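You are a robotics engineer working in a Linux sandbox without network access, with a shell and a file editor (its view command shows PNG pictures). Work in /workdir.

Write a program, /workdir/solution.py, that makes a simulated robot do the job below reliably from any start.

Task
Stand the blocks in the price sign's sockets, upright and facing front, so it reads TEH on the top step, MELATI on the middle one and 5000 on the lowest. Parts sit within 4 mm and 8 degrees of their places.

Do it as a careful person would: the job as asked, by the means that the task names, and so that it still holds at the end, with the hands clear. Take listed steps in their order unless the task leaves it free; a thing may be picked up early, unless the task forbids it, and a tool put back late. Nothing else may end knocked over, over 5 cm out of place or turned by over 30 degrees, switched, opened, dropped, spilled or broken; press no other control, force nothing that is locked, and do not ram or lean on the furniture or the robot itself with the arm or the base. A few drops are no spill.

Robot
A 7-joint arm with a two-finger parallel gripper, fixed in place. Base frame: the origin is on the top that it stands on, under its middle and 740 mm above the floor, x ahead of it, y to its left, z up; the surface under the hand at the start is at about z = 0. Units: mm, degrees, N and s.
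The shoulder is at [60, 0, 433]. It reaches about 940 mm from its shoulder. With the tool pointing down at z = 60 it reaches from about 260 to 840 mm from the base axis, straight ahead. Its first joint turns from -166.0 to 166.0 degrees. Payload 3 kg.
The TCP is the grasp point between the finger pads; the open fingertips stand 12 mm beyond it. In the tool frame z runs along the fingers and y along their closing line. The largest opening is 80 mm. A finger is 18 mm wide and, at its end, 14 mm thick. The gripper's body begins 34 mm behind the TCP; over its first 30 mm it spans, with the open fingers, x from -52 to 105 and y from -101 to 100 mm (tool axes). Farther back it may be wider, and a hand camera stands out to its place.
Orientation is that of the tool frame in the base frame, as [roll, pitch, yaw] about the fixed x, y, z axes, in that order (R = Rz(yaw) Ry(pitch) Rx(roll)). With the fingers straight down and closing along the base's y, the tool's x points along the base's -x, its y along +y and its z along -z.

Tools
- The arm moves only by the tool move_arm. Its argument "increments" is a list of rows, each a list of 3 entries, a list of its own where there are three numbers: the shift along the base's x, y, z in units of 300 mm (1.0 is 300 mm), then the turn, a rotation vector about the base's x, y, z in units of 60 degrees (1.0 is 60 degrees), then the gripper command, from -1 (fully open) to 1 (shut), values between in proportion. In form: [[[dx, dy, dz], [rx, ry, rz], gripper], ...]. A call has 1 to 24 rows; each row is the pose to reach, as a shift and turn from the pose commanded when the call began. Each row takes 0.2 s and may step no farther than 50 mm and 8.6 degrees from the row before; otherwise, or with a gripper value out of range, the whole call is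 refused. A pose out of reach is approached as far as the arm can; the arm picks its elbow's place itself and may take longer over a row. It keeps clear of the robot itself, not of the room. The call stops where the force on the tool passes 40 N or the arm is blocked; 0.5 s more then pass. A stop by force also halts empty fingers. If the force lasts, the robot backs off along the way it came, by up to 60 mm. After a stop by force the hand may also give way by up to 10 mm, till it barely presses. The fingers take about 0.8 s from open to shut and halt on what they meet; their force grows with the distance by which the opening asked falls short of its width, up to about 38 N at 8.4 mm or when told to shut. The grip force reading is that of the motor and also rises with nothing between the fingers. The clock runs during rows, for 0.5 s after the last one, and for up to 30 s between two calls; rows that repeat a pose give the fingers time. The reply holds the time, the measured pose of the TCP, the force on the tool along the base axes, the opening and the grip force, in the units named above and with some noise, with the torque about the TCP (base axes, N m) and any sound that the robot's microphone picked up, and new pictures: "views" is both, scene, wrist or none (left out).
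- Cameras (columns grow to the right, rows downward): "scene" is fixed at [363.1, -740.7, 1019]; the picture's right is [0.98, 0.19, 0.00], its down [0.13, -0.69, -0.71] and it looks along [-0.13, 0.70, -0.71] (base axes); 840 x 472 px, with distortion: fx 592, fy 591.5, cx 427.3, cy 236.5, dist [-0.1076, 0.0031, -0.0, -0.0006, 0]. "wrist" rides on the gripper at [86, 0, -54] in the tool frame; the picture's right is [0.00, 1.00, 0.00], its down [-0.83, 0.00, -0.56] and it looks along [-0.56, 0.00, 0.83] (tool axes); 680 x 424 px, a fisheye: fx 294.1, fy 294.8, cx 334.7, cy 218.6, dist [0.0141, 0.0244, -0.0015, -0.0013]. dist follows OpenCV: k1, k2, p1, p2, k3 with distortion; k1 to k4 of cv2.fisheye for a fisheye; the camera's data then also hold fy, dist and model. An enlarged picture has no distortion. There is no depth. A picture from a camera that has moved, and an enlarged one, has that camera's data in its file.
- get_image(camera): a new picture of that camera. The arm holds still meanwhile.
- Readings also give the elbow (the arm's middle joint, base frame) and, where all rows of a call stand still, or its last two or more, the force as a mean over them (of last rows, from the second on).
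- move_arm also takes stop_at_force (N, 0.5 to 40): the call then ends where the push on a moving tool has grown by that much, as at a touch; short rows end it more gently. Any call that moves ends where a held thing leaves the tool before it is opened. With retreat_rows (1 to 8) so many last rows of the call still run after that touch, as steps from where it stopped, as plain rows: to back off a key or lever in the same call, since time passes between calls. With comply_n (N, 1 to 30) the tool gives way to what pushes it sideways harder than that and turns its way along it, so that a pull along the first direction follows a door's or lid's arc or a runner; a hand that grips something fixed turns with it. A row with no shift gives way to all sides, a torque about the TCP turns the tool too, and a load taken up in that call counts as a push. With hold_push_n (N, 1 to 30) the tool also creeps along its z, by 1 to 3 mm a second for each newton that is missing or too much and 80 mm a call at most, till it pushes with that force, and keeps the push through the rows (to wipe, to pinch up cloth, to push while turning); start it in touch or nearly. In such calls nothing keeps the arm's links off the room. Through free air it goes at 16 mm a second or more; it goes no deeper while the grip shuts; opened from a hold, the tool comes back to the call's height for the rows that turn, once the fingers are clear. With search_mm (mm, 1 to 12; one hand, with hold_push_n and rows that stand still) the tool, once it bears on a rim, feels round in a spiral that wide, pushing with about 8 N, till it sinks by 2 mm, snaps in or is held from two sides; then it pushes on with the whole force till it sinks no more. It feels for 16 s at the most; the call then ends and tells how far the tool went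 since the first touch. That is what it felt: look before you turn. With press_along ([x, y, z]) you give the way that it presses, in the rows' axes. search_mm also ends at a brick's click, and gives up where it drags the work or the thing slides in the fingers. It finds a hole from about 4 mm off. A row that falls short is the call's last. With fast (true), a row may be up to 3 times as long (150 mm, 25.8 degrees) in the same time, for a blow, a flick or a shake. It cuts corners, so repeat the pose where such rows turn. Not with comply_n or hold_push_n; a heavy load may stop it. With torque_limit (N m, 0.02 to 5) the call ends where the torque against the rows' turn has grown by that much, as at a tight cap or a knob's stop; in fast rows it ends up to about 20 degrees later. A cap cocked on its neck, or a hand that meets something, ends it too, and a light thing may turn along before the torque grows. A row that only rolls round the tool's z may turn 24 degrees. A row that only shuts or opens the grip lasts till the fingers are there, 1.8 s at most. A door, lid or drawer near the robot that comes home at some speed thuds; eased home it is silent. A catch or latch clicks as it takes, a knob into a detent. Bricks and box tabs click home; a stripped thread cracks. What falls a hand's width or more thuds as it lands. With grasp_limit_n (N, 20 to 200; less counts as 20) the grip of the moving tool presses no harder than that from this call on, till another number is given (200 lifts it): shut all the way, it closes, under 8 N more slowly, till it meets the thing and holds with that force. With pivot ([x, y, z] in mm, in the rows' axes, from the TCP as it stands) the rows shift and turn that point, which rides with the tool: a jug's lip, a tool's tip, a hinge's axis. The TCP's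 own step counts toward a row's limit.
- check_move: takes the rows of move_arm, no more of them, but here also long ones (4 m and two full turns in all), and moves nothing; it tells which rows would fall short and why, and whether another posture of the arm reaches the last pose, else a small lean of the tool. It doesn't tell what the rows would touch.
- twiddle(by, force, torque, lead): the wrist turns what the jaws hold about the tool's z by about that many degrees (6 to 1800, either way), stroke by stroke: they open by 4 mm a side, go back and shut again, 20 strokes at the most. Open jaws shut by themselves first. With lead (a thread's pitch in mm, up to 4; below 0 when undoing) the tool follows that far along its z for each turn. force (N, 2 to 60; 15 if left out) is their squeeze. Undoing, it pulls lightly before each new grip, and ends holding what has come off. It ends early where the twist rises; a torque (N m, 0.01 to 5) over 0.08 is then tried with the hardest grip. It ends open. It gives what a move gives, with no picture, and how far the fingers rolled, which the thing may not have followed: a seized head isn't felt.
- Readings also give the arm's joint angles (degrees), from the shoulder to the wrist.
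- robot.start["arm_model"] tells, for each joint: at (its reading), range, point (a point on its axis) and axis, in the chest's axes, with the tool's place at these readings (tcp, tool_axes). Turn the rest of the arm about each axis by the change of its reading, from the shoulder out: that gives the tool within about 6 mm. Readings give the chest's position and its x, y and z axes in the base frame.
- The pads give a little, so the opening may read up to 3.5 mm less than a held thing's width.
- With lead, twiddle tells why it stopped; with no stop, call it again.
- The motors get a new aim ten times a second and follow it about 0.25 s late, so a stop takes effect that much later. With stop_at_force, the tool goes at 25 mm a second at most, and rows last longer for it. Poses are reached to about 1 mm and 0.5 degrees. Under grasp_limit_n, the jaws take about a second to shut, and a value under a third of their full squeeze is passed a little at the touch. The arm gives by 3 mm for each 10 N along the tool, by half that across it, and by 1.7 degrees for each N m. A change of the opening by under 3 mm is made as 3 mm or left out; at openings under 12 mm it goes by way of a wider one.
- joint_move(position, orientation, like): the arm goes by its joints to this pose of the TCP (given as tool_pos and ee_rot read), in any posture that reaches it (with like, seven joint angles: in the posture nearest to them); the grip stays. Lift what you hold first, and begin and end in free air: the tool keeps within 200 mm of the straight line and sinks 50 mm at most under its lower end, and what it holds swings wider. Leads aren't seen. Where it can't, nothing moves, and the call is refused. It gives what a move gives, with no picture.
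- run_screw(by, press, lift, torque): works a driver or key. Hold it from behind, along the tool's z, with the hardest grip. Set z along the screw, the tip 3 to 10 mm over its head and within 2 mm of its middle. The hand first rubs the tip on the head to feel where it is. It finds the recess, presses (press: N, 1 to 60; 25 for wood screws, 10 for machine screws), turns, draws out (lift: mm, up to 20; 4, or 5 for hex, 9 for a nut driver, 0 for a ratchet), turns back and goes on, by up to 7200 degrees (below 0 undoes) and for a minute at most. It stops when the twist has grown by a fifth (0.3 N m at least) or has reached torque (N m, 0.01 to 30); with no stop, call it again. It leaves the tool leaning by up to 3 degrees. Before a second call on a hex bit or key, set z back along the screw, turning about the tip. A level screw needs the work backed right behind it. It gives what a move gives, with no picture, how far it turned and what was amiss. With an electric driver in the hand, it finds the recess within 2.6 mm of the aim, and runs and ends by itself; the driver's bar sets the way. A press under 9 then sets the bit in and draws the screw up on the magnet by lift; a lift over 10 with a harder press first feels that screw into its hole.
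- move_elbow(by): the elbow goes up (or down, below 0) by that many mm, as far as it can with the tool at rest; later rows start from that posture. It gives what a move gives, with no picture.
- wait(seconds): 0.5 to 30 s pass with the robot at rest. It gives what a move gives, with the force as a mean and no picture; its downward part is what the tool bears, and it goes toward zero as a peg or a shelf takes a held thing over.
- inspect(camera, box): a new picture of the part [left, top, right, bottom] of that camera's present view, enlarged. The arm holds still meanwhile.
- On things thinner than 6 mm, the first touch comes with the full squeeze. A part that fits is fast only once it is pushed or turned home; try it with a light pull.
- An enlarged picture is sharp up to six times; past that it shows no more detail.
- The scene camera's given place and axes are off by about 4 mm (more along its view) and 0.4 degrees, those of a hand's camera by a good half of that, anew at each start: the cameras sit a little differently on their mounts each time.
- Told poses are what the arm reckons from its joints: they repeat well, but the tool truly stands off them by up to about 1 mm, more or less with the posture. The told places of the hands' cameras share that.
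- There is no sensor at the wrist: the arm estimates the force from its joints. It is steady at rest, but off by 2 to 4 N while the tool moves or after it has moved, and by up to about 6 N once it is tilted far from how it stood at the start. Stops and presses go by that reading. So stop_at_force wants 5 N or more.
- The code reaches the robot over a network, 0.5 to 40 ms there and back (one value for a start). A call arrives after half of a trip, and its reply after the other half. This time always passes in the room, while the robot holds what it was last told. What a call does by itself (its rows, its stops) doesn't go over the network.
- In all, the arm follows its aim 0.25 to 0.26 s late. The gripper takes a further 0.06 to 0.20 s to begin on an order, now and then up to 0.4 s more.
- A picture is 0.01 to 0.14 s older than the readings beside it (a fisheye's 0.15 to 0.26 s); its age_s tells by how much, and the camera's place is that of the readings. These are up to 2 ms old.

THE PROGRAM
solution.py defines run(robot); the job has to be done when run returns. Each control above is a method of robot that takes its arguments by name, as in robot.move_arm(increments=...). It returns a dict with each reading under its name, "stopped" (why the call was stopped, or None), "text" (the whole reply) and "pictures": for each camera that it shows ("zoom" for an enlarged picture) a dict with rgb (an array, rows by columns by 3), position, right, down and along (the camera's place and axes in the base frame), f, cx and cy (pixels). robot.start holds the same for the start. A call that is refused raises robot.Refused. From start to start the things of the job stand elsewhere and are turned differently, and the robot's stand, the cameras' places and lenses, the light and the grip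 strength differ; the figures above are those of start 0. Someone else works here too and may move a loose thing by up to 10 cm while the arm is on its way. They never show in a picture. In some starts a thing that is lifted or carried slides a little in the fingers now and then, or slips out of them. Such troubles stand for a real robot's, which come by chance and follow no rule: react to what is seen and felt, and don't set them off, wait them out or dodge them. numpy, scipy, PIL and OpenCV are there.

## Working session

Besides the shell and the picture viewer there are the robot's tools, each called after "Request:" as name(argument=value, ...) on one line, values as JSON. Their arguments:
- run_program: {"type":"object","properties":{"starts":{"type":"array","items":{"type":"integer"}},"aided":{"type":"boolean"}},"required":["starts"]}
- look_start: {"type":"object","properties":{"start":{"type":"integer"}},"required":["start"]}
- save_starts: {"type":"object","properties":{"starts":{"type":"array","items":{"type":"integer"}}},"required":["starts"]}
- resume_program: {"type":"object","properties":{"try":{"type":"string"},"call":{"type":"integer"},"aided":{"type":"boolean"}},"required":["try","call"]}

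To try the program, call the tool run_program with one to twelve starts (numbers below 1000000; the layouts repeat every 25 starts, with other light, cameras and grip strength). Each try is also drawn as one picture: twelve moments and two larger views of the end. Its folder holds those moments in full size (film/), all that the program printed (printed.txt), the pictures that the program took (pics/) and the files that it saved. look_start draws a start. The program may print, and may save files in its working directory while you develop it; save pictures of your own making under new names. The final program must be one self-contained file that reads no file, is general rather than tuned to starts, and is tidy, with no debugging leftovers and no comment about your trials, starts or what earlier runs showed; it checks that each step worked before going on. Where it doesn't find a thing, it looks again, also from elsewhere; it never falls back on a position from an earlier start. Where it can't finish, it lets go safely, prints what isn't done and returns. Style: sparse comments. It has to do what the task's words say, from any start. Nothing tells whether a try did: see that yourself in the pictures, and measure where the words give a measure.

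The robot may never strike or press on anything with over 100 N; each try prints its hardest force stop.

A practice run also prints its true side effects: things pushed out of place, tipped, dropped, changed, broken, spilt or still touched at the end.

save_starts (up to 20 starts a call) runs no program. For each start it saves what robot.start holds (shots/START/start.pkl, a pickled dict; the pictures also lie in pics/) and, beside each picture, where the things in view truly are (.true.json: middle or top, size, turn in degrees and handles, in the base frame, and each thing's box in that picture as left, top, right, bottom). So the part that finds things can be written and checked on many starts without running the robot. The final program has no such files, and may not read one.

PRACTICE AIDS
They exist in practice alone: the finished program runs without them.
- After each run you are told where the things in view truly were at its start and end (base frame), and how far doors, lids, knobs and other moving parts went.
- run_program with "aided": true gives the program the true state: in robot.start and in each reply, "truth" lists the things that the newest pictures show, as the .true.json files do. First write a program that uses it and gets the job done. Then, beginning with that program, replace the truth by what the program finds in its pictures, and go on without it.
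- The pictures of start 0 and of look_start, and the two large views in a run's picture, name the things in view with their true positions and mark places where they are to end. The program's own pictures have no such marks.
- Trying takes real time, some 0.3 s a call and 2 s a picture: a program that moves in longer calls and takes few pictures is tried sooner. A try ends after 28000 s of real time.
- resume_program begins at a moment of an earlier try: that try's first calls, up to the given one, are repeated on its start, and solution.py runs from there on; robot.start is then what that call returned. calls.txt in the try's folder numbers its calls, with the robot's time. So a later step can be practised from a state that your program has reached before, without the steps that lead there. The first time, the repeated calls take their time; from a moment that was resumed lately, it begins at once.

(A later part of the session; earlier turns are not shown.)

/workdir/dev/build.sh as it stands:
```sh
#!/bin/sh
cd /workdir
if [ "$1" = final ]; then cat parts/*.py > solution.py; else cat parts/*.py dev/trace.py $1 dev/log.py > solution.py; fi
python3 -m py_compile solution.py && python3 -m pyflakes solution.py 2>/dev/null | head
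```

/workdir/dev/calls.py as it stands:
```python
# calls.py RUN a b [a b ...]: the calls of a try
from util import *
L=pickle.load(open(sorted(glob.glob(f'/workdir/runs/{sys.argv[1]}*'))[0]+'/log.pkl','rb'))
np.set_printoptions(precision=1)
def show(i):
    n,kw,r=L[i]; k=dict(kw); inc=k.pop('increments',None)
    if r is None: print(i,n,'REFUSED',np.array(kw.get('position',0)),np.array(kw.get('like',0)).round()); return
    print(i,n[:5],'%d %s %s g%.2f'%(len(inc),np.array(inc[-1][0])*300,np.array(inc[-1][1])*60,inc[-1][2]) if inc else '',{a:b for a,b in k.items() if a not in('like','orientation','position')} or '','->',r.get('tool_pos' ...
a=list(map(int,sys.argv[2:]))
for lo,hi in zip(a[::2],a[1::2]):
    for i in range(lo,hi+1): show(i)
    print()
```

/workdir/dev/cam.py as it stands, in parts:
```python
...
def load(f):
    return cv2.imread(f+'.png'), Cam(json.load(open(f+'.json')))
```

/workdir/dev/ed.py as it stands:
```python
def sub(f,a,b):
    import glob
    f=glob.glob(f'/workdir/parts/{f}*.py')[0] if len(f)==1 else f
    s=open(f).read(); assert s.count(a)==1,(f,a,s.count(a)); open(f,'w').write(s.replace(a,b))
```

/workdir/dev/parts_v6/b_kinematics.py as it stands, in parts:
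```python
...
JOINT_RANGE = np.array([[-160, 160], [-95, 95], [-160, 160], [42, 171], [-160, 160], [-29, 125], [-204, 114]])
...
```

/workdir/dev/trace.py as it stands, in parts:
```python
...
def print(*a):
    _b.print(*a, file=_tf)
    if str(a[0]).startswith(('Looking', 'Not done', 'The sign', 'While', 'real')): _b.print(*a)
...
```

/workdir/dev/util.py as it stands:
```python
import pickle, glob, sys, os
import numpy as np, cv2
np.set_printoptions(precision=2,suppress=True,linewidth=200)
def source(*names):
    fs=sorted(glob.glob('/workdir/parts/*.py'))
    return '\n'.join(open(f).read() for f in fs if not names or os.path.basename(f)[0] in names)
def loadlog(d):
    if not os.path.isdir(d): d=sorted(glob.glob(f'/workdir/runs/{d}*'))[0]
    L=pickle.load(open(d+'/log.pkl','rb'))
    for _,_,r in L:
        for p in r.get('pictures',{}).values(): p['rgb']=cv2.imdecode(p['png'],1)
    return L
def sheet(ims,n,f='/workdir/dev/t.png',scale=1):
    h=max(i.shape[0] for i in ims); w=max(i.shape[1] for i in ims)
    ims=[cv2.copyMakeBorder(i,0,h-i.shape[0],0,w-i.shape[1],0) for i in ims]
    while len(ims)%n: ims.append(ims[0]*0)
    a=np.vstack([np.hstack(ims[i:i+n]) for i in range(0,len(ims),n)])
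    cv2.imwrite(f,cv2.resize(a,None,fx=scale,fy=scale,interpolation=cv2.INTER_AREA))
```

```bash
cd /workdir; python3 dev/calls.py 033_start404 66 76 94 100; python3 dev/calls.py 033_start405 68 78; python3 dev/calls.py 033_start410 68 78; grep -l "met something on its way to a block" runs/*/printed.txt
```

```text
66 move_ 1 [0. 0. 0.] [0. 0. 0.] g0.40 {'views': 'wrist'} -> [416.1, 91.6, 202.9] F [1.3, -0.6, -0.8] w 23.9 q [  6   0   9 162   0  18 -30]   
67 move_ 1 [0. 0. 0.] [0. 0. 0.] g-0.15  -> [416.1, 91.6, 202.8] F [1.2, -0.7, -0.5] w 46.0 q [  6   0   9 162   0  18 -30]   
68 joint   -> [196.6, -180.9, 203.7] F [0.2, -0.5, -0.1] w 46.0 q [ -90   -4   19  166 -144  -11  -66] like [ -94   -4   23  167 -142  -11  -69]  
69 move_ 1 [0. 0. 0.] [0. 0. 0.] g-0.15 {'views': 'wrist'} -> [196.4, -180.8, 203.4] F [0.1, -0.4, -0.2] w 46.0 q [ -90   -4   20  166 -144  -11  -66]   
70 move_ 7 [  -1.4    0.4 -151. ] [ 0.   0.  -0.1] g-0.15 {'stop_at_force': 9.0} -> [195.9, -180.1, 189.5] F [-0.3, -1.6, 0.0] w 46.0 q [ -74   -2   -2  170 -127   -7  -90]   ["out of reach, approached as far as the arm can: row 1 (row 1: the arm can't take that pose from this posture; short by 8.0 mm and 0.0 degrees)"]
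71 move_ 1 [ 0.   0.  13.5] [0. 0. 0.] g-0.15  -> [196.4, -179.7, 203.4] F [-0.7, -0.7, 1.2] w 46.0 q [-109   -6   36  168 -135  -12  -78]   
72 move_ 1 [0. 0. 0.] [0. 0. 0.] g-1.00  -> [196.4, -179.7, 203.4] F [-0.8, -1.2, 0.3] w 80.0 q [-109   -6   35  168 -135  -12  -78]   
73 joint   -> [185.0, -407.6, 398.1] F [-1.1, -0.4, -1.3] w 80.0 q [-72 -18   9 146 -33  56 -20] like [-74 -19  11 146 -32  56 -21]  
74 joint   -> [245.2, -320.2, 430.4] F [-0.9, -0.8, -1.0] w 80.0 q [-59 -22  -1 139   0  77   0] like [-60 -22   0 139   0  77   0]  
75 move_ 1 [0. 0. 0.] [0. 0. 0.] g-1.00 {'views': 'wrist'} -> [245.0, -320.4, 430.3] F [-0.7, -0.9, -0.9] w 80.0 q [-59 -22  -1 139   0  78   0]   
76 joint   -> [429.8, 0.4, 430.2] F [0.7, -0.6, -0.4] w 80.0 q [  0 -22   0 139   0  78   0] like [  0 -22   0 139   0  77   0]  

94 inspe  {'camera': 'wrist', 'box': [147, 65, 502, 267]} -> None F None w None q []   
95 move_ 1 [0. 0. 0.] [0. 0. 0.] g-0.15  -> [626.3, 317.6, 230.4] F [1.0, -1.6, -0.4] w 46.0 q [ 32  31  -1 107 -18  40  89]   
96 joint   -> [609.9, 81.4, 248.9] F [0.4, -1.7, -2.4] w 46.0 q [ 13  19  -3 122 -15  45  66] like [ 13  19  -2 122 -15  46  66]  
97 joint   -> [196.2, -180.5, 202.4] F [1.5, 0.7, 0.1] w 46.0 q [-38  -8 -12 167  -9  50  -2] like [-40  -8 -11 167  -8  50  -3]  
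98 move_ 1 [0. 0. 0.] [0. 0. 0.] g-0.15 {'views': 'wrist'} -> [196.3, -180.6, 202.4] F [1.7, 0.9, 0.1] w 46.0 q [-38  -8 -12 167  -9  50  -2]   
99 move_ 7 [  -0.6   -0.1 -151. ] [ 0.  -0.   0.2] g-0.15 {'stop_at_force': 9.0} -> [196.0, -180.8, 52.3] F [0.1, 0.3, -0.2] w 46.0 q [-40  30  -8 159   0  21  -7]   
100 move_ 1 [0. 0. 0.] [0. 0. 0.] g1.00  -> [195.9, -180.8, 52.2] F [0.0, 0.5, -0.2] w 30.0 q [-40  30  -8 159   0  21  -7]   

68 move_ 1 [0. 0. 0.] [0. 0. 0.] g0.40 {'views': 'wrist'} -> [439.9, 82.1, 203.2] F [0.1, 0.0, -0.4] w 24.1 q [ 19   2  -7 158   0  20 -39]   
69 move_ 1 [0. 0. 0.] [0. 0. 0.] g-0.15  -> [439.9, 82.1, 203.2] F [0.0, 0.0, -0.3] w 46.1 q [ 19   2  -7 158   0  20 -39]   
70 joint   -> [200.3, -169.9, 203.8] F [0.5, -0.2, 0.7] w 46.1 q [ -81   -5   13  167 -145  -11  -65] like [ -82   -5   14  167 -144  -11  -66]  
71 move_ 1 [0. 0. 0.] [0. 0. 0.] g-0.15 {'views': 'wrist'} -> [200.3, -170.0, 203.5] F [0.6, -0.3, 1.0] w 46.1 q [ -81   -5   13  167 -146  -11  -64]   
72 move_ 7 [  -1.2   -0.3 -151. ] [ 0.  -0.  -0.2] g-0.15 {'stop_at_force': 9.0} -> [200.3, -170.0, 189.4] F [-0.6, 0.6, 0.3] w 46.1 q [ -61   -3  -14  171 -127   -6  -90]   ["out of reach, approached as far as the arm can: row 1 (row 1: the arm can't take that pose from this posture; short by 8.0 mm and 0.0 degrees)"]
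73 move_ 1 [ 0.   0.  13.6] [0. 0. 0.] g-0.15  -> [200.4, -169.9, 203.8] F [-0.6, -0.1, 0.5] w 46.1 q [ -83   -5   14  167 -145  -11  -66]   
74 move_ 1 [0. 0. 0.] [0. 0. 0.] g-1.00  -> [200.4, -169.8, 203.7] F [-0.6, 0.0, 0.2] w 79.9 q [ -83   -5   14  167 -145  -11  -66]   
75 joint   -> [193.5, -407.1, 397.9] F [0.0, 0.0, 0.2] w 79.9 q [-68 -18   6 146 -35  56 -18] like [-69 -18   7 146 -35  56 -18]  
76 joint   -> [244.8, -319.9, 430.3] F [0.6, 0.0, 1.0] w 79.9 q [-60 -22   0 139   0  77   0] like [-60 -22   0 139   0  77   0]  
77 move_ 1 [0. 0. 0.] [0. 0. 0.] g-1.00 {'views': 'wrist'} -> [244.6, -320.1, 430.1] F [0.6, 0.1, 1.0] w 79.9 q [-60 -22   0 139   0  77   0]   
78 joint   -> [430.0, 0.1, 429.9] F [0.4, 0.6, -0.1] w 79.9 q [  0 -22   0 139   0  78   0] like [  0 -22   0 139   0  77   0]  

68 move_ 1 [0. 0. 0.] [0. 0. 0.] g0.40 {'views': 'wrist'} -> [441.1, 83.9, 202.6] F [-1.0, 0.3, 0.2] w 24.1 q [ 26   3 -14 158   2  19 -36]   
69 move_ 1 [0. 0. 0.] [0. 0. 0.] g-0.15  -> [441.1, 83.9, 202.6] F [-1.0, 0.3, 0.2] w 45.9 q [ 26   3 -14 158   2  19 -36]   
70 joint   -> [190.1, -185.6, 203.1] F [1.3, -0.5, 0.2] w 45.9 q [ -95   -4   21  166 -141  -12  -73] like [ -97   -4   23  167 -140  -12  -75]  
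71 move_ 1 [0. 0. 0.] [0. 0. 0.] g-0.15 {'views': 'wrist'} -> [190.0, -185.7, 202.9] F [1.3, -0.6, 0.2] w 45.9 q [ -95   -4   21  166 -141  -12  -73]   
72 move_ 7 [  -0.2   -0.  -151. ] [0. 0. 0.] g-0.15 {'stop_at_force': 9.0} -> [189.5, -186.1, 191.3] F [0.8, -0.2, 0.5] w 45.9 q [ -86   -2    6  170 -126   -8  -94]   ["out of reach, approached as far as the arm can: row 1 (row 1: the arm can't take that pose from this posture; short by 10.0 mm and 0.0 degrees)"]
73 move_ 1 [ 0.   0.  11.7] [0. 0. 0.] g-0.15  -> [189.6, -186.1, 203.0] F [0.6, -0.5, -0.2] w 45.9 q [-104   -5   28  168 -134  -12  -83]   
74 move_ 1 [0. 0. 0.] [0. 0. 0.] g-1.00  -> [189.6, -186.1, 203.0] F [0.8, -0.7, -0.4] w 79.9 q [-104   -5   28  168 -134  -12  -83]   
75 joint   -> [179.7, -407.5, 398.2] F [-1.0, 0.5, 0.4] w 79.9 q [-65 -18   2 146 -34  58 -21] like [-67 -18   3 146 -34  57 -21]  
76 joint   -> [244.7, -320.4, 429.9] F [-0.2, -1.4, 0.1] w 79.9 q [-61 -22   1 139   0  77   0] like [-60 -22   0 139   0  77   0]  
77 move_ 1 [0. 0. 0.] [0. 0. 0.] g-1.00 {'views': 'wrist'} -> [244.7, -320.4, 429.9] F [-0.2, -1.4, 0.2] w 79.9 q [-61 -22   1 139   0  78   0]   
78 joint   -> [430.4, 0.6, 429.8] F [-1.2, -0.3, 0.2] w 79.9 q [  0 -22   0 139   0  78   0] like [  0 -22   0 139   0  77   0]  

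runs/020_start57/printed.txt
runs/021_start124/printed.txt
runs/032_start404/printed.txt
runs/032_start405/printed.txt
runs/032_start410/printed.txt
runs/033_start404/printed.txt
runs/033_start405/printed.txt
runs/033_start410/printed.txt
```

```bash
cd /workdir; cat > dev/fl.py <<'E'
from util import *
rows=[]
for f in sorted(glob.glob('/workdir/runs/0[23]*/log.pkl')):
    L=pickle.load(open(f,'rb')); prev=None
    for i,(n,kw,r) in enumerate(L):
        if r is None or 'joint angles' not in r: continue
        q=np.array(r['joint angles'])
        if n=='move_arm' and prev is not None and np.linalg.norm(kw['increments'][-1][0])*300>30:
            short='out of reach' in r['text']
            if short or (abs(prev[4])>70 and max(prev[3],q[3])>150) or max(prev[3],q[3])>167.5:
                print(f.split('/')[-2],i,'SHORT' if short else '',prev.round().astype(int),q.round().astype(int),round(kw['increments'][-1][0][2]*300))
        prev=q
E
python3 dev/fl.py > /tmp/fl.txt; wc -l /tmp/fl.txt; grep SHORT /tmp/fl.txt; grep -v SHORT /tmp/fl.txt | awk '{print}' | tail -90
```

```text
582 /tmp/fl.txt
030_start323 54 SHORT [ -70   -4   14  168 -135  -14  -99] [ -62   -3   -1  175 -110  -10 -132] -117
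033_start404 70 SHORT [ -90   -4   20  166 -144  -11  -66] [ -74   -2   -2  170 -127   -7  -90] -151
033_start405 72 SHORT [ -81   -5   13  167 -146  -11  -64] [ -61   -3  -14  171 -127   -6  -90] -151
033_start410 72 SHORT [ -95   -4   21  166 -141  -12  -73] [ -86   -2    6  170 -126   -8  -94] -151
031_start315 111  [ 98 -14 -43 171 -29  32  -5] [ 80  22 -10 166  21   2 -38] -117
031_start315 116  [ 74  28  -4 164  20  -3 -38] [104 -16 -50 171 -34  33  -2] 141
031_start315 173  [ 49  -6   3 169 -13  26 -24] [ 52  16  -5 164 -33  10  -8] -85
031_start315 178  [ 56  23 -10 161 -36   5  -4] [ 46  -6   6 169 -12  26 -25] 111
031_start315 185  [ -33   41   17  145 -132    3   22] [  17   12  -26  150 -142  -25   46] 151
031_start315 189  [  44    6  -16  157 -140  -16   82] [ -11   27   31  157 -131    6   60] -85
031_start315 194  [ -12   34   31  155 -135   10   61] [  54    6  -27  158 -136  -17   77] 111
031_start315 220  [ 45  -4  11 169   4  15 -36] [ 55  19  -2 164 -10  -3 -25] -85
031_start315 225  [ 56  25  -3 162 -10  -7 -25] [ 46  -4  10 169   2  15 -34] 111
031_start315 267  [ 44  -9 -28 171 -37  24 -39] [ 49  38 -28 159 -39 -12 -27] -151
031_start315 269  [ 49  37 -28 160 -39 -12 -27] [ 42  -8 -26 171 -36  24 -40] 151
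031_start320 49  [ 12  -7   4 171   1  16 -28] [ 16  25  -1 164   0  -9 -27] -117
031_start320 54  [ 16  31   0 162   0 -13 -27] [ 16  -7   0 171   0  16 -27] 143
031_start320 67  [129  50 -92 169  79  52 -80] [102  55 -57 159 107  46 -96] -117
031_start320 72  [ 99  59 -52 157 112  47 -98] [129  47 -93 170  77  49 -80] 143
031_start320 78  [ -54   11  -35  152 -152  -29 -164] [ -99   38    4  147 -137   -5 -188] -151
031_start320 80  [ -99   38    4  147 -137   -5 -188] [ -62   10  -26  152 -156  -29 -159] 151
031_start320 84  [ -15    1    4  160 -148  -15  -84] [ -56   33   34  158 -140   13 -110] -117
031_start320 89  [ -56   39   32  156 -143   17 -110] [ -12    1    0  160 -147  -15  -86] 143
031_start320 145  [ 34 -10 -38 171 -31  27 -18] [ 27  17 -22 168  -1   4 -37] -85
031_start320 150  [ 21  23 -16 166   0   0 -37] [ 41 -11 -47 170 -33  28 -17] 111
031_start320 161  [  44   14  -60  153 -147  -23   91] [  -7   22  -14  155 -121   -6   58] -85
031_start320 166  [ -21   27   -1  153 -126   -1   61] [  49   16  -66  154 -142  -24   85] 111
031_start320 171  [-54 -11  -2 171  -9  49  -6] [-53  29  -5 162 -18  18   2] -151
031_start320 173  [-53  30  -5 162 -18  18   2] [-53 -11  -2 171  -9  50  -6] 151
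031_start320 229  [-66  -4   2 168  27  21  42] [-87  39  26 151  67  -8   0] -151
031_start320 231  [-87  39  26 151  67  -8   0] [-62  -4  -2 169  26  21  42] 151
031_start320 255  [  5  -3 -11 168  -2  14 -47] [  2  11  -3 166  11   3 -56] -53
031_start320 260  [ -3  17   1 164  12  -1 -57] [  7  -3 -12 168  -2  15 -46] 79
031_start320 265  [-46  -3   9 168  18  31 -75] [-53  38  20 162  31  -4 -87] -154
031_start320 267  [-53  38  20 162  31  -4 -87] [-47  -3   9 168  19  32 -76] 154
031_start348 37  [ 88  74 -56 157  88  76 -59] [105  71 -87 167  63  87 -55] 142
031_start348 53  [ -16   10  -32  154 -154  -28 -161] [ -56   30   -1  153 -129   -8 -196] -117
031_start348 58  [ -60   36    4  150 -135   -4 -190] [ -21    9  -27  154 -155  -28 -160] 143
031_start348 69  [  -8    6  -33  158 -154  -25 -155] [ -62   30    9  157 -130   -2 -192] -117
031_start348 74  [ -66   36   13  155 -134    3 -190] [ -11    6  -31  158 -154  -25 -155] 142
031_start348 89  [ -2   2 -16 160 147 -17 104] [ 11  31 -26 155 154   6 106] -117
031_start348 94  [ 10  36 -24 153 155   9 107] [  5   2 -25 160 150 -17 100] 143
031_start348 110  [  50   10  -58  155 -155  -21   60] [  -8   21   -8  157 -130   -4   26] -85
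031_start348 115  [ -17   26    1  154 -134    1   30] [  56   12  -67  156 -148  -22   51] 111
031_start348 131  [-62  12  61 155 151 -22 -64] [ -3  21   9 157 127  -4 -30] -85
031_start348 136  [  8  27  -2 154 132   1 -35] [-67  13  66 156 148 -22 -60] 111
031_start348 151  [  60   21  -80  156 -146  -20   41] [  10   22  -32  156 -133   -2   25] -85
031_start348 156  [  -2   26  -19  153 -137    2   28] [  62   22  -83  157 -142  -21   36] 111
031_start348 172  [-74  14  56 152 148 -24 -78] [-28  23  16 153 124  -8 -46] -85
031_start348 177  [-15  27   4 152 127  -2 -48] [-78  16  63 152 142 -25 -71] 111
031_start348 187  [-76 -12  49 171  40  28  25] [-65  17  26 169   6   1  45] -85
031_start348 192  [-59  24  20 167   6  -3  44] [-87 -15  62 170  48  30  20] 111
031_start348 202  [-49  -6  10 168  21  25  32] [-48  16  12 163  36   8  19] -85
031_start348 207  [-51  23  15 161  39   3  16] [-43  -6   3 168  20  25  33] 111
031_start348 214  [-16  45  36 155  45 -21  55] [ -7  -2  34 168  47  14  69] 151
031_start348 218  [-34  -6  26 171  39  20  45] [-34  11  27 167  47   7  36] -53
031_start348 223  [-37  19  29 164  51   1  31] [-31  -6  23 171  38  20  46] 79
031_start348 230  [ 56  36  -3 145 132   2   9] [-11  17  59 150 144 -26 -11] 151
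031_start348 250  [ -28   -5    3  170    1   15 -115] [ -25    9   -1  169    2    2 -116] -53
031_start348 255  [ -25   16    0  167    1   -2 -115] [ -24   -5   -1  171    0   14 -114] 77
033_start404 120  [ 16  -4  -5 168  -2  16 -32] [ 12  25   1 161   4  -7 -36] -117
033_start404 125  [ 11  31   1 159   3 -10 -36] [ 15  -4  -5 168  -2  16 -32] 143
033_start404 177  [-38   7  21 158 148 -22 -36] [ 19  42 -22 153 134  10  -3] -151
033_start404 179  [ 19  42 -22 153 134  10  -3] [-49   7  33 159 144 -23 -32] 151
033_start404 207  [ -58   41   45  148  -88   28 -158] [ -88   24   80  158  -55   29 -182] 110
033_start404 213  [-61  -7  38 171  16  15 -88] [-12  39 -25 155 -54 -19 -30] -151
033_start404 215  [-12  39 -25 155 -54 -19 -30] [-70  -8  48 171  23  16 -94] 151
033_start404 228  [ -28    7  -19  161 -138  -18   43] [ -89   47   28  153 -136   16   20] -151
033_start404 230  [ -89   47   28  154 -136   16   20] [ -22    7  -25  161 -137  -19   42] 151
033_start404 248  [ -47   -4   -1  169   31   19 -129] [ -53   36   11  146   99    4 -193] -151
033_start404 250  [ -53   36   11  146   99    4 -193] [ -43   -4   -6  169   31   19 -128] 151
033_start404 264  [-19  -3   0 168   0  15 -67] [-19  35   2 158   5 -13 -72] -151
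033_start404 266  [-19  35   2 158   5 -13 -72] [-14  -4  -5 168  -1  15 -66] 151
033_start405 103  [-36  -8 -12 168  -9  50  -3] [-38  30  -7 160  -1  20  -7] -151
033_start405 105  [-38  30  -7 160  -1  20  -7] [-35  -9 -14 168  -9  50  -2] 151
033_start405 196  [-34   6  21 159 148 -22 -36] [ 22  42 -22 154 134  10  -2] -151
033_start405 198  [ 22  42 -22 154 134  10  -2] [-42   7  28 159 146 -22 -33] 151
033_start405 232  [-24  -5  -3 169 -29  21 -51] [ -9  37 -23 148 -90  -4  11] -151
033_start405 234  [ -9  37 -23 148 -90  -4  10] [-26  -6   1 169 -28  21 -51] 151
033_start405 248  [ -31    6  -12  161 -141  -18   47] [ -85   47   28  154 -138   16   23] -151
033_start405 250  [ -85   47   28  154 -138   16   23] [ -23    6  -20  162 -139  -18   44] 151
033_start405 268  [ -45   -4    0  170   33   19 -129] [ -51   36   11  146  102    4 -196] -151
033_start405 270  [ -51   36   11  146  102    4 -196] [ -43   -4   -3  170   32   19 -129] 151
033_start405 284  [-15  -4  -1 169   0  15 -66] [-15  35   0 159   0 -14 -65] -151
033_start405 286  [-15  35   0 159   0 -14 -65] [-16  -4   1 169   0  15 -66] 151
033_start410 182  [ -30   12   24  160  132  -29 -190] [ -14   43    8  165   55  -28 -108] -151
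033_start410 217  [-13  -6 -18 169 -35  21 -50] [  4  41 -35 153 -65 -14 -13] -151
033_start410 219  [  4  41 -35 153 -65 -14 -13] [-23  -6  -8 170 -32  21 -52] 151
033_start410 233  [ -35    6  -13  161 -142  -18   44] [ -90   46   27  154 -137   16   18] -151
033_start410 235  [ -90   46   27  154 -137   16   18] [ -26    6  -23  162 -138  -19   40] 151
033_start410 253  [ -54   -4    5  169   31   19 -131] [ -81   42   33  152   64  -13 -169] -151
033_start410 255  [ -81   42   33  152   64  -13 -169] [ -53   -4    4  169   31   19 -131] 151
033_start410 269  [-19  -4   0 170   0  14 -70] [-20  35   2 160   5 -14 -74] -151
033_start410 271  [-20  35   2 160   5 -14 -74] [-15  -5  -5 170  -1  15 -69] 151
```

```bash
cd /workdir; python3 - <<'E'
import re
from collections import Counter
c=Counter()
for l in open('/tmp/fl.txt'):
    m=re.findall(r'\[([^\]]*)\]',l); a=list(map(int,m[0].split())); b=list(map(int,m[1].split())); dz=int(l.split()[-1])
    top=a if dz<0 else b
    if abs(top[4])>100:
        c[(top[3],'down' if dz<0 else 'up','SHORT' in l)]+=1
        if top[3]>=163: print(l.strip())
print(sorted(c.items()))
E
python3 dev/calls.py 030_start323 50 66; cat runs/030_start323/printed.txt
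```

```text
021_start114 147  [ -57   62   44  153 -140   16   30] [ -64   33   61  163 -120   -2   29] 111
023_start111 153  [ -36    3  -14  163 -141  -17   52] [ -98   47   31  157 -138   20   24] -151
023_start111 155  [ -98   47   31  157 -138   20   24] [ -27    3  -23  164 -140  -18   52] 151
028_start1018 209  [ -35   49   32  155 -138   21   35] [  33    5  -21  163 -134  -16   54] 151
028_start1022 110  [116  26 -97 166 105  37  58] [ 78  43 -55 157 130  51  42] -115
028_start1022 119  [ 78  45 -53 154 130  50  44] [114  18 -95 163 103  29  57] 125
030_start311 291  [ -46    3   -3  163 -142  -17   54] [ -95   46   30  156 -139   18   28] -151
030_start311 293  [ -95   46   30  156 -139   18   28] [ -31    3  -18  163 -141  -18   53] 151
030_start323 54 SHORT [ -70   -4   14  168 -135  -14  -99] [ -62   -3   -1  175 -110  -10 -132] -117
030_start323 103  [ -73   -1   12  163 -140  -16  -99] [-115   36   40  161 -137   17 -122] -117
030_start323 108  [-114   43   38  158 -140   21 -123] [ -92   -1   30  163 -138  -16 -102] 142
031_start303 150  [101  -4 -62 167 113  39  16] [ 97  33 -50 162 129  71  15] -85
031_start303 155  [ 93  38 -45 160 132  74  14] [107  -5 -68 167 114  38  15] 111
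031_start314 98  [ -22   -2   35  165 -141  -17 -109] [ -27   32   32  160 -146   11 -118] -117
031_start314 107  [ -24   34   31  159 -144   12 -118] [  -8   -1   25  163 -144  -17 -102] 126
033_start404 70 SHORT [ -90   -4   20  166 -144  -11  -66] [ -74   -2   -2  170 -127   -7  -90] -151
033_start405 72 SHORT [ -81   -5   13  167 -146  -11  -64] [ -61   -3  -14  171 -127   -6  -90] -151
033_start410 72 SHORT [ -95   -4   21  166 -141  -12  -73] [ -86   -2    6  170 -126   -8  -94] -151
[((150, 'down', False), 2), ((150, 'up', False), 5), ((151, 'down', False), 10), ((151, 'up', False), 6), ((152, 'down', False), 14), ((152, 'up', False), 13), ((153, 'down', False), 9), ((153, 'up', False), 10), ((154, 'down', False), 10), ((154, 'up', False), 14), ((155, 'down', False), 15), ((155, 'up', False), 14), ((156, 'down', False), 10), ((156, 'up', False), 15), ((157, 'down', False), 17), ((157, 'up', False), 9), ((158, 'down', False), 14), ((158, 'up', False), 19), ((159, 'down', False), 7), ((159, 'up', False), 12), ((160, 'down', False), 8), ((160, 'up', False), 6), ((161, 'down', False), 7), ((161, 'up', False), 3), ((162, 'down', False), 5), ((162, 'up', False), 7), ((163, 'down', False), 3), ((163, 'up', False), 6), ((164, 'up', False), 1), ((165, 'down', False), 1), ((166, 'down', False), 1), ((166, 'down', True), 2), ((167, 'down', False), 1), ((167, 'down', True), 1), ((167, 'up', False), 1), ((168, 'down', True), 1)]
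50 joint_move REFUSED [ 246.8 -116.6  206.4] [ -77.   -5.   21.  168. -135.  -14.  -99.]
51 joint   -> [368.4, -32.4, 222.4] F [1.6, 4.0, 2.1] w 29.4 q [ -25   -7    0  170  -93   -4 -113] like [ -26   -7    1  170  -93   -4 -113]  
52 joint   -> [246.1, -116.6, 206.4] F [1.5, 0.2, 1.3] w 29.4 q [ -70   -4   14  168 -135  -14  -99] like [ -77   -5   21  168 -135  -14  -99]  
53 move_ 1 [0. 0. 0.] [0. 0. 0.] g1.00 {'views': 'wrist'} -> [246.3, -116.7, 206.4] F [1.5, 0.2, 1.3] w 29.4 q [ -70   -4   14  168 -135  -14  -99]   
54 move_ 5 [   0.    0. -117.] [-0. -0.  0.] g1.00 {'stop_at_force': 9.0} -> [246.8, -117.3, 190.5] F [2.9, 1.9, 0.7] w 29.4 q [ -62   -3   -1  175 -110  -10 -132]   ['out of reach, approached as far as the arm can: row 1 (row 1: joint 4 at its end (1 is at the shoulder); short by 8.0 mm and 0.0 degrees)']
55 move_ 1 [ 0.   0.  15.9] [0. 0. 0.] g1.00  -> [247.1, -117.2, 206.5] F [-0.3, 1.5, -1.3] w 29.4 q [ -73   -4   17  168 -137  -14  -97]   
56 joint_move REFUSED [ 268.7 -399.   343.2] [-72. -14.  14. 154. -65.  31. -51.]
57 joint_move REFUSED [ 308.5 -291.4  259.3] [ -72.   -9.   16.  161. -101.    8.  -74.]
58 joint   -> [293.4, -205.3, 223.6] F [2.3, 2.9, 2.0] w 29.4 q [ -75   -7   19  164 -118   -3  -86] like [ -73   -7   16  164 -119   -3  -85]  
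59 joint   -> [308.5, -292.1, 259.7] F [0.7, 1.8, 0.5] w 29.4 q [ -74   -9   18  161 -101    8  -74] like [ -72   -9   16  161 -101    8  -74]  
60 joint   -> [268.6, -398.8, 343.0] F [1.8, 2.2, 0.4] w 29.4 q [-70 -14  12 154 -66  31 -51] like [-72 -14  14 154 -65  31 -51]  
61 joint   -> [245.0, -320.2, 429.8] F [-1.0, -0.4, -0.9] w 29.4 q [-60 -22   0 139   0  77   0] like [-60 -22   0 139   0  77   0]  
62 move_ 1 [0. 0. 0.] [0. 0. 0.] g1.00 {'views': 'wrist'} -> [244.9, -320.4, 429.8] F [-1.0, -0.2, -0.9] w 29.4 q [-60 -22   0 139   0  77   0]   
63 joint   -> [429.8, -0.1, 429.6] F [0.1, 0.0, -0.4] w 29.4 q [  0 -22   0 139   0  78   0] like [  0 -22   0 139   0  77   0]  
64 move_ 1 [0. 0. 0.] [0. 0. 0.] g1.00 {'views': 'wrist'} -> [429.8, -0.3, 429.7] F [0.2, 0.0, -0.4] w 29.4 q [  0 -22   0 139   0  78   0]   
65 joint   -> [244.6, 320.5, 430.2] F [1.9, 0.7, 2.3] w 29.4 q [ 58 -22   2 139   1  77  -1] like [ 60 -22   0 139   0  77   0]  
66 move_ 1 [0. 0. 0.] [0. 0. 0.] g1.00 {'views': 'wrist'} -> [245.1, 320.1, 430.2] F [2.0, 0.8, 2.1] w 29.4 q [ 58 -22   2 139   1  77  -1]   

Looking again: the block met something on its way to the socket.
The sign reads TEH MELATI 5000.
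real 1394 s, cpu 203 s, 307 MB
```

```bash
cd /workdir; python3 - <<'E'
import json,glob,os,numpy as np
d='runs/032_start404/'
C=[l.split() for l in open(d+'calls.txt')]
P={int(os.path.basename(f)[:3]):json.load(open(f)) for f in glob.glob(d+'pics/*.json')}
t0=0
for c in C:
    n=int(c[0]);t=float(c[1])
    if 425<t<640:
        p=P.get(n)
        print(n,t,round(t-t0,1),c[3:],np.round(p['position']) if p and 'position' in p else '',np.round(p['along'],2) if p else '')
    t0=t
E
```

```text
200 426.4 2.6 ['joint_move']  
201 427.2 0.8 ['move_arm']  
202 431.6 4.4 ['move_arm']  
203 432.3 0.7 ['move_arm'] [417.  22. 250.] [ 0.4   0.4  -0.82]
204 433.6 1.3 ['move_arm']  
205 435.1 1.5 ['move_arm']  
206 436.9 1.8 ['move_arm'] [417.  21. 166.] [ 0.4   0.4  -0.82]
207 438.4 1.5 ['move_arm']  
208 439.1 0.7 ['move_arm']  
209 441.1 2.0 ['move_arm']  
210 442.6 1.5 ['joint_move']  
211 445.0 2.4 ['joint_move'] [416.  22. 251.] [ 0.4   0.4  -0.82]
212 445.7 0.7 ['move_arm']  
213 452.3 6.6 ['move_arm']  
214 453.4 1.1 ['move_arm'] [297. -60. 236.] [-0.45 -0.53 -0.72]
215 455.1 1.7 ['move_arm']  
216 456.3 1.2 ['move_arm']  
217 457.6 1.3 ['move_arm']  
218 460.5 2.9 ['joint_move']  
219 461.2 0.7 ['move_arm']  
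220 463.7 2.5 ['joint_move']  
221 464.4 0.7 ['move_arm']  
222 466.8 2.4 ['joint_move']  
223 467.5 0.7 ['move_arm']  
224 470.8 3.3 ['joint_move']  
225 471.5 0.7 ['move_arm'] [523. 125. 237.] [-0.5  -0.48 -0.72]
226 475.3 3.8 ['joint_move']  
227 476.0 0.7 ['move_arm'] [522. 126. 152.] [-0.5  -0.48 -0.72]
228 478.0 2.0 ['inspect']  
229 481.0 3.0 ['inspect']  
230 490.6 9.6 ['move_arm']  
231 495.4 4.8 ['joint_move']  
232 496.1 0.7 ['move_arm']  
233 503.0 6.9 ['move_arm'] [523. 126. 236.] [-0.5  -0.49 -0.72]
234 504.6 1.6 ['move_arm']  
235 505.9 1.3 ['move_arm']  
236 507.0 1.1 ['move_arm'] [709. 238. 251.] [-0.34 -0.45 -0.83]
237 508.5 1.5 ['move_arm']  
238 510.9 2.4 ['joint_move']  
239 512.9 2.0 ['joint_move']  
240 513.6 0.7 ['move_arm']  
241 516.2 2.6 ['joint_move'] [485.  90. 251.] [-0.4  -0.4  -0.82]
242 516.9 0.7 ['move_arm']  
243 519.3 2.4 ['joint_move']  
244 520.0 0.7 ['move_arm'] [484.  89. 166.] [-0.4  -0.4  -0.82]
245 523.7 3.7 ['joint_move']  
246 524.4 0.7 ['move_arm']  
247 528.2 3.8 ['joint_move']  
248 528.9 0.7 ['move_arm']  
249 531.0 2.1 ['inspect'] [484.  89. 250.] [-0.4  -0.4  -0.82]
250 534.2 3.2 ['inspect']  
251 544.3 10.1 ['move_arm']  
252 549.0 4.7 ['joint_move']  
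253 549.7 0.7 ['move_arm'] [ 280. -214.  251.] [ 0.37  0.43 -0.83]
254 556.8 7.1 ['move_arm']  
255 559.8 3.0 ['move_arm']  
256 560.9 1.1 ['move_arm']  
257 562.8 1.9 ['joint_move']  
258 566.6 3.8 ['joint_move']  
259 567.3 0.7 ['move_arm']  
260 569.8 2.5 ['joint_move']  
261 570.5 0.7 ['move_arm'] [ 210. -261.  505.] [ 0.17 -0.28 -0.94]
262 572.9 2.4 ['joint_move']  
263 573.6 0.7 ['move_arm'] [361.   0. 505.] [ 0.33 -0.   -0.94]
264 576.9 3.3 ['joint_move']  
265 577.6 0.7 ['move_arm'] [210. 260. 504.] [ 0.17  0.29 -0.94]
266 581.3 3.7 ['joint_move']  
267 582.0 0.7 ['move_arm'] [383. -26. 327.] [ 0.4   0.4  -0.83]
268 584.2 2.2 ['inspect']  
269 587.1 2.9 ['inspect'] [346. 186. 296.] [ 0.51 -0.51 -0.69]
270 596.7 9.6 ['move_arm'] [346. 186. 296.] [ 0.51 -0.51 -0.69]
271 601.1 4.4 ['joint_move'] [346. 186. 296.] [ 0.51 -0.51 -0.69]
272 601.8 0.7 ['move_arm']  
273 608.4 6.6 ['move_arm']  
274 609.5 1.1 ['move_arm']  
275 611.5 2.0 ['move_arm'] [243. -54. 212.] [ 0.53 -0.48 -0.7 ]
276 613.8 2.3 ['joint_move']  
277 616.0 2.2 ['joint_move']  
278 619.7 3.7 ['joint_move']  
279 622.2 2.5 ['joint_move']  
280 623.1 0.9 ['move_arm']  
281 630.2 7.1 ['move_arm']  
282 631.5 1.3 ['move_arm']  
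283 632.4 0.9 ['move_arm']  
284 634.3 1.9 ['move_arm'] [ 211. -260.  505.] [ 0.17 -0.29 -0.94]
285 635.0 0.7 ['move_arm']  
286 635.8 0.8 ['move_arm'] [361.   0. 505.] [ 0.33 -0.   -0.94]
287 637.4 1.6 ['move_arm']  
288 639.6 2.2 ['joint_move'] [210. 261. 504.] [ 0.17  0.29 -0.94]
```

```bash
cd /workdir; ls runs/032_start404/pics/*.png | awk -F/ '{printf $4" "}' | cut -c1-3000 | tr ' ' '\n' | awk -F_ '$1>=250 && $1<=345' | tr '\n' ' '; python3 - <<'E'
import json,glob,os,numpy as np
d='/workdir/runs/032_start404/'
for f in sorted(glob.glob(d+'pics/*.json')):
    n=int(os.path.basename(f)[:3])
    if 286<n<345: p=json.load(open(f)); print(n,np.round(p['position']),np.round(p['along'],2))
E
```

```text
253_wrist.png 261_wrist.png 263_wrist.png 265_wrist.png 267_wrist.png 269_wrist.png 270_zoom.png 271_zoom.png 275_wrist.png 284_wrist.png 286_wrist.png 288_wrist.png 290_wrist.png 292_wrist.png 293_zoom.png 294_zoom.png 298_wrist.png 305_wrist.png 307_wrist.png 309_wrist.png 311_wrist.png 313_wrist.png 314_zoom.png 315_zoom.png 319_wrist.png 329_wrist.png 335_wrist.png 336_wrist.png 340_wrist.png 288 [210. 261. 504.] [ 0.17  0.29 -0.94]
290 [382. -25. 327.] [ 0.4   0.4  -0.83]
292 [346. 187. 296.] [ 0.51 -0.51 -0.69]
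293 [346. 187. 296.] [ 0.51 -0.51 -0.69]
294 [346. 187. 296.] [ 0.51 -0.51 -0.69]
298 [246. -62. 215.] [ 0.55 -0.45 -0.71]
305 [ 211. -261.  505.] [ 0.16 -0.28 -0.95]
307 [361.   0. 504.] [ 0.33 -0.   -0.94]
309 [211. 261. 504.] [ 0.17  0.29 -0.94]
311 [384. -25. 327.] [ 0.4   0.4  -0.83]
313 [346. 186. 296.] [ 0.51 -0.51 -0.69]
314 [346. 186. 296.] [ 0.51 -0.51 -0.69]
315 [346. 186. 296.] [ 0.51 -0.51 -0.69]
319 [ 383. -173.  248.] [-0.32  0.24 -0.92]
329 [467. 407. 226.] [-0.4  -0.4  -0.83]
335 [467. 407. 226.] [-0.4  -0.4  -0.82]
336 [466. 407. 226.] [-0.4  -0.4  -0.82]
340 [322. 262. 176.] [ 0.63  0.64 -0.44]
```

```bash
cd /workdir; python3 - <<'E'
import cv2,numpy as np
d='runs/032_start404/pics/'
ims=[]
for n in ('253_wrist','275_wrist','298_wrist','319_wrist'):
    im=cv2.imread(d+n+'.png'); cv2.putText(im,n,(5,20),0,.6,(0,0,255),2); ims.append(im)
cv2.imwrite('dev/t.png',np.vstack([np.hstack(ims[:2]),np.hstack(ims[2:])]))
E
```

```text
(no output)
```

View /workdir/dev/t.png

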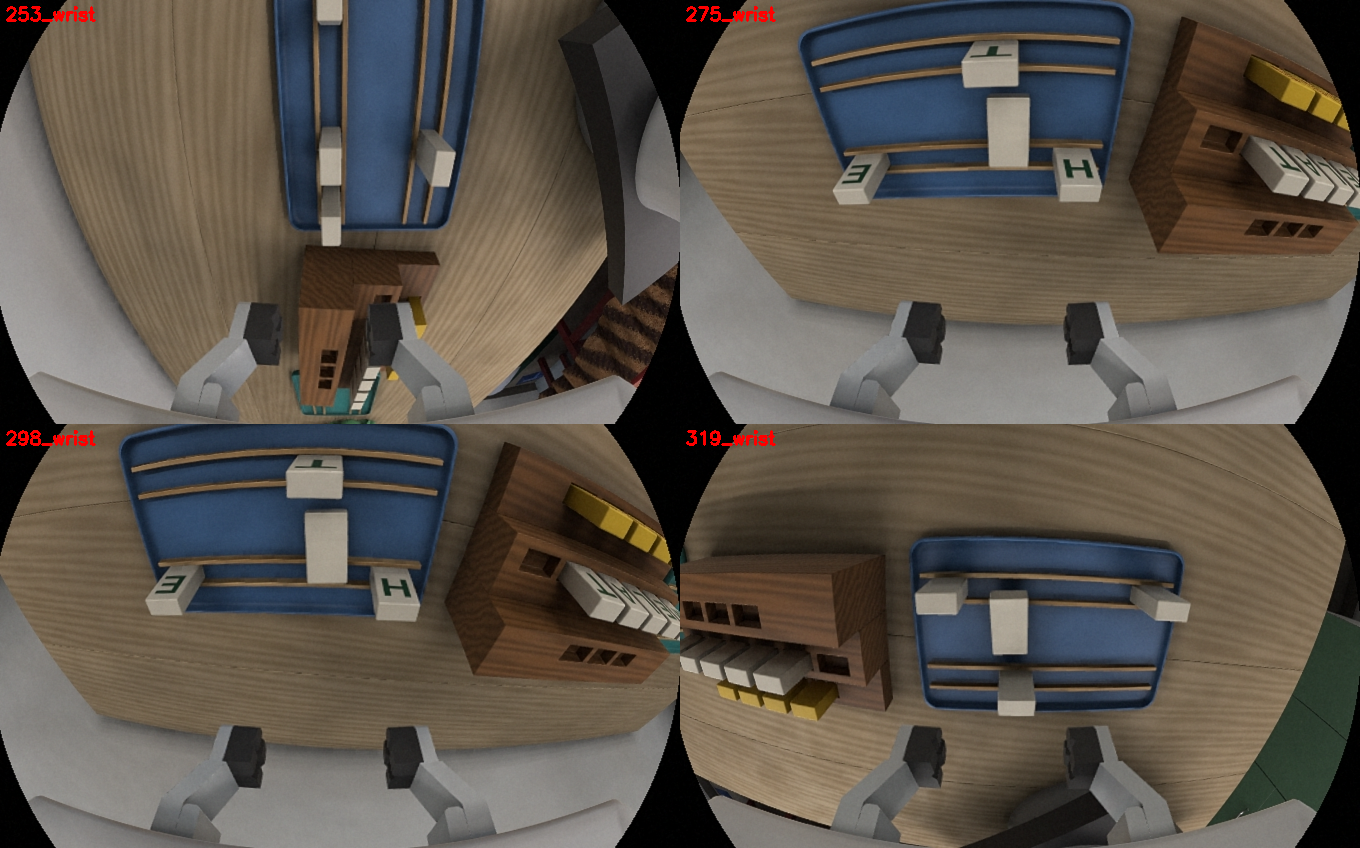

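```bash
cd /workdir/dev; python3 - <<'E'
from ed import sub
sub('b', '''    room = np.minimum(q - JOINT_RANGE[:, 0], JOINT_RANGE[:, 1] - q)
    return (3 * np.maximum(10 - room, 0).sum(-1) + 0.3 * np.abs(q[..., 2]) + 0.3 * np.abs(q[..., 4])
            + np.maximum(-q[..., 1] - 20, 0))
''', '''    room = np.minimum(q - JOINT_RANGE[:, 0], JOINT_RANGE[:, 1] - q)
    # With the wrist flipped, straight moves fold the elbow further, so it needs more room.
    cramped = (np.abs(q[..., 4]) > 115) * np.maximum(q[..., 3] - 162, 0)
    return (3 * np.maximum(10 - room, 0).sum(-1) + 0.3 * np.abs(q[..., 2]) + 0.3 * np.abs(q[..., 4])
            + np.maximum(-q[..., 1] - 20, 0) + 25 * cramped)
''')
sub('g', '"the hand met something on its way to a block"', '''"the hand didn't get down to a block"''')
sub('g', '"the block met something on its way to the socket"', '''"the block didn't get down to its socket"''')
sub('g', '"the block met something on its way to the table"', '''"the block didn't get down to the table"''')
E
cd ..; dev/build.sh; cat dev/trace.py; sed -n 1,60p dev/p1.py
```

```text
# ---- development only: traces the job's steps
np.set_printoptions(precision=1, suppress=True, linewidth=200)
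import builtins as _b
_tf = open('trace.txt', 'w', buffering=1)
def print(*a):
    _b.print(*a, file=_tf)
    if str(a[0]).startswith(('Looking', 'Not done', 'The sign', 'While', 'real')): _b.print(*a)
def _pose(T): return '%s y%.1f up%s' % (T[:3, 3].round(1), heading(T[:, 0]), T[:3, 2].round(2).tolist())
def _wrap(cls, name, before=None, after=None):
    f = getattr(cls, name)
    def g(s, *a, **k):
        if before: print('[%d] %s %s' % (LOG.n, name, before(s, *a, **k)))
        r = f(s, *a, **k)
        if after: print('[%d]   %s -> %s' % (LOG.n, name, after(s, r, *a, **k)))
        return r
    setattr(cls, name, g)
def _grasp(G): return 'xyz'[closing_axis(inv(G))] + ' %s' % G[:3, 3]
_wrap(Job, 'survey', lambda s: 't=%.0f' % s.arm.state['t'], lambda s, r: 'stand %s tight %s reseat %s trays %s clutter %s wall %s\n' % (_pose(s.scene.stand), s.tight, difference(s.arm.reseat, np.eye(4)).round(2).tolist(), [_pose(T) for T in s.scene.trays], [(T[:2, 3].round(), h[:2].round()) for T, h in s.scene.clutter[:1]], '%.0f y%.0f' % (point_gap(np.zeros(3), *s.scene.room[3]), heading(s.scene.room[3][0][:, 0]))) + '\n'.join('      %s %.2f %s k=%s' % (b.glyph, b.match, _pose(b.pose), s.scene.socket_of(b)) for b in s.scene.blocks))
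_wrap(Job, 'pick', lambda s, b, plan: 't=%.0f %s %s cost %.0f %s tilt %.0f play %d q %s rest %s' % (s.arm.state['t'], b.glyph, b.pose[:3, 3].round(), plan[0], _grasp(plan[1]), angle_between((b.pose @ plan[1])[:3, 2], -UP), plan[2], plan[3].round(), None if s.rest is None else _pose(s.rest)))
_wrap(Job, 'look_at', None, lambda s, r, t, f: '%s %s eye %s' % (r, t.round(), s.views[-1].eye.round()))
_f1 = Arm.track_held
def _th(s, view, others):
    r = _f1(s, view, others)
    print('[%d]   held %s vs picked %s ev %s' % (LOG.n, r, difference(s.in_hand, s.as_picked), evidence([view], BLOCK_SHAPE, s.pose @ s.in_hand, s.held.material, others, 1.4).round(2).tolist())); return r
Arm.track_held = _th
_f2 = Scene.check_stand
def _ts(s, view, others, whole):
    a = s.stand
    try: _f2(s, view, others, whole)
    finally: print('[%d]   stand %s ev %s' % (LOG.n, difference(s.stand, a)[[0, 1, 5]], evidence([view], STAND_SHAPE, s.stand, 'stand', others + [(b.pose, BLOCK) for b in s.blocks], 2).round(2).tolist()))
Scene.check_stand = _ts
MOST_TROUBLES = 7
_f3 = Scene.refit
def _rf(s, block, views, shape=BLOCK_SHAPE):
    a = block.pose; r = _f3(s, block, views, shape)
    if len(views) == 1 and views[0].lens is not None:
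        print('[%d]   refit %s %s %s ev %s' % (LOG.n, block.glyph, r, difference(block.pose, a), evidence(views, shape, block.pose, block.material, s.blinds(block), 1.4).round(2).tolist()))
    return r
Scene.refit = _rf
_wrap(Job, 'let_go', lambda s, T, press=False: 'block off %s force %s press %s' % (difference(s.arm.pose @ s.arm.in_hand, T), s.arm.state['wrist_force'], press))
_wrap(Arm, 'feel_for_hole', lambda s: 'z %.1f' % s.pose[2, 3], lambda s, r: 'z %.1f' % s.pose[2, 3])
# offline planning of whole jobs on all layouts
import sys,time; sys.path.insert(0,'/workdir/dev')
from util import *
from truth import TRUTH
exec(source())
def P(t,z=0): return frame(rot(2,t['yaw']),[*t['centre'][:2],z])
def fake_scene(n):
    th=TRUTH[n]; sc=Scene.__new__(Scene); sc.stand=P(th['stepped sign stand']); sc.blocks=[]; sc.trays=[]
    for nm,rows in (('teal letter tray',('L0E ','5M0T')),('blue letter tray',(' TA0','HI E'))):
        sc.trays.append(P(th[nm])@frame(p=[0,2.5,0]))
        for j,w in enumerate(rows):
            for i,g in enumerate(w):
                if g!=' ': b=Block(P(th[nm])@frame(p=[(i-1.5)*58,(j-.5)*85,31]),material_of(g)); b.glyph=g; sc.blocks.append(b)
    d=np.subtract(th['teal letter tray']['centre'],th['blue letter tray']['centre']); yaw=round(heading(d)/45)*45-90
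    F=frame(rot(2,yaw)); te=(inv(F)@[*th['teal letter tray']['centre'],0,1])
    sc.room=[PLATE,POLE,TABLE,box([590,-1500,0],[2000,1500,1500],F)]
    C=F@frame(p=[te[0]-20,te[1]+265,0]); sc.clutter=[box([-95,-120,0],[95,120,70],C),box([-71,-90,70],[71,90,140],C)]
    sc.table=apply(F,np.array([[-150,te[1]-950,0],[590,te[1]-950,0],[590,te[1]+280,0],[-150,te[1]+280,0.]]))[:,:2]
    sc.bare=(sc.inside(GRID)>105)&(point_gap(GRID,*PLATE)>105)
    return sc
Q0=np.array([59.3,5,2,133,0,42,61.5])
class FakeArm:
    joints=Q0; held=None
    camera=frame(np.array([[0,1,0],[-.829,0,-.559],[-.559,0,.829]]).T,[86,0,-54])
    def space(s,o): return Space(o,80)
class FakeJob(Job):
    def __init__(s,sc): s.scene=sc; s.arm=FakeArm(); s.failures=[]; s.given_up=set(); s.rest=None; s.log=[]; s.bad=0; s.trail=[Q0]; s.find_tight_sockets(); s.log.append(str(s.tight))
    def go(s,q,held=None):
        way=Space(s.scene.room+[EVERYTHING],32,held).route(s.arm.joints,q,8,s.trail[-60:]); s.trail+=way or []
        if way is None: s.log.append('NOROUTE'); s.bad+=1
        s.arm.joints=q
    def pick(s,block,plan):
        c,G,play,q=plan; s.go(q); s.scene.blocks.remove(block); T=block.pose@G
        ks=s.sockets_for(block); pl=s.planner(block)
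        target,q2=pl.put(inv(G),[seat(s.scene.stand,k) for k in ks] if s.rest is None else [s.rest])
        s.go(q2,inv(G)); block.pose=target; s.scene.blocks.append(block); U=target@G
        ax='xyz'[closing_axis(inv(G))]; t=lambda T:round(np.degrees(np.arcsin(T[2,0])))
        s.log.append(block.glyph+('^' if np.argmin(pl.place_costs(target,G[None],closing_axis(inv(G))[None])) else '')+('' if s.rest is None else '>table%d'%turns_needed(target,block))+('' if ax=='y' and t(T)==0==t(U) and play>10 else '(%s %d/%d%s)'%(ax,t(T),t(U),'' if play>10 else 'n'))+('' if abs(G[2,3]-15)<1 else ':%d'%G[2,3]))
if __name__=='__main__':
  for n in map(int,sys.argv[1:]):
    j=FakeJob(fake_scene(n)); t0=time.time()
    while j.due() and len(j.log)<25 and j.fetch(): pass
    print(n,'left',j.unfilled(),'%.0fs'%(time.time()-t0),' '.join(j.log),flush=True)
```

Request:
resume_program(try="032_start404", call=217)

```text
start 404: the program crashed; ended at 458 s after 0 calls; force stops 0; side effects: none; picture: runs/034_start404/film.png
truly, at the start (base frame, mm): stepped sign stand middle [470.0, 63.0, 45.0], turned -135.0 degrees; letter block middle [271.0, -93.0, 31.0], turned -131.0 degrees; letter block middle [628.0, 270.0, 31.0], turned -130.0 degrees; letter block middle [373.0, -104.0, 31.0], turned -131.0 degrees; letter block middle [730.0, 259.0, 31.0], turned -130.0 degrees; letter block middle [260.0, -236.0, 31.0], turned -131.0 degrees; letter block middle [703.0, 358.0, 31.0], turned -130.0 degrees; letter block middle [233.0, -137.0, 31.0], turned -131.0 degrees; letter block middle [655.0, 170.0, 31.0], turned -130.0 degrees; letter block middle [335.0, -148.0, 31.0], turned -131.0 degrees; number block middle [767.0, 303.0, 31.0], turned -130.0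 degrees; number block middle [665.0, 314.0, 31.0], turned -130.0 degrees; number block middle [195.0, -181.0, 31.0], turned -131.0 degrees; number block middle [692.0, 215.0, 31.0], turned -130.0 degrees; blue letter tray middle [286.0, -144.0, 7.0], turned -131.0 degrees; teal letter tray middle [681.0, 263.0, 7.0], turned -130.0 degrees
truly, at the end (base frame, mm): stepped sign stand middle [470.0, 63.0, 45.0], turned -135.0 degrees; letter block middle [271.0, -93.0, 31.0], turned -131.0 degrees; letter block middle [505.0, 108.0, 73.0], turned -135.0 degrees; letter block middle [373.0, -104.0, 31.0], turned -131.0 degrees; letter block middle [532.0, 134.0, 73.0], turned -136.0 degrees; letter block middle [259.0, -236.0, 31.0], turned -131.0 degrees; letter block middle [478.0, 81.0, 73.0], turned -136.0 degrees; letter block middle [451.0, 55.0, 73.0], turned -136.0 degrees; letter block middle [423.0, 29.0, 73.0], turned -136.0 degrees; letter block middle [332.0, -151.0, 31.0], turned -131.0 degrees; number block middle [470.0, 143.0, 41.0], turned -136.0 degrees; number block middle [416.0, 90.0, 41.0], turned -135.0 degrees; number block middle [389.0, 64.0, 41.0], turned -135.0 degrees; number block middle [442.0, 117.0, 41.0], turned -135.0 degrees; blue letter tray middle [286.0, -144.0, 7.0], turned -131.0 degrees
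real 0 s, cpu 0 s, 96 MB
Traceback (most recent call last):
  File "solution.py", line 1682, in run
    _run(LOG)
    ~~~~^^^^^
  File "solution.py", line 1611, in run
    job = Job(robot)
  File "solution.py", line 1276, in __init__
    self.robot, self.arm = robot, Arm(robot)
                                  ~~~^^^^^^^
  File "solution.py", line 922, in __init__
    picture = robot.start["pictures"]["wrist"]
              ~~~~~~~~~~~~~~~~~~~~~~~^^^^^^^^^
KeyError: 'wrist'
```

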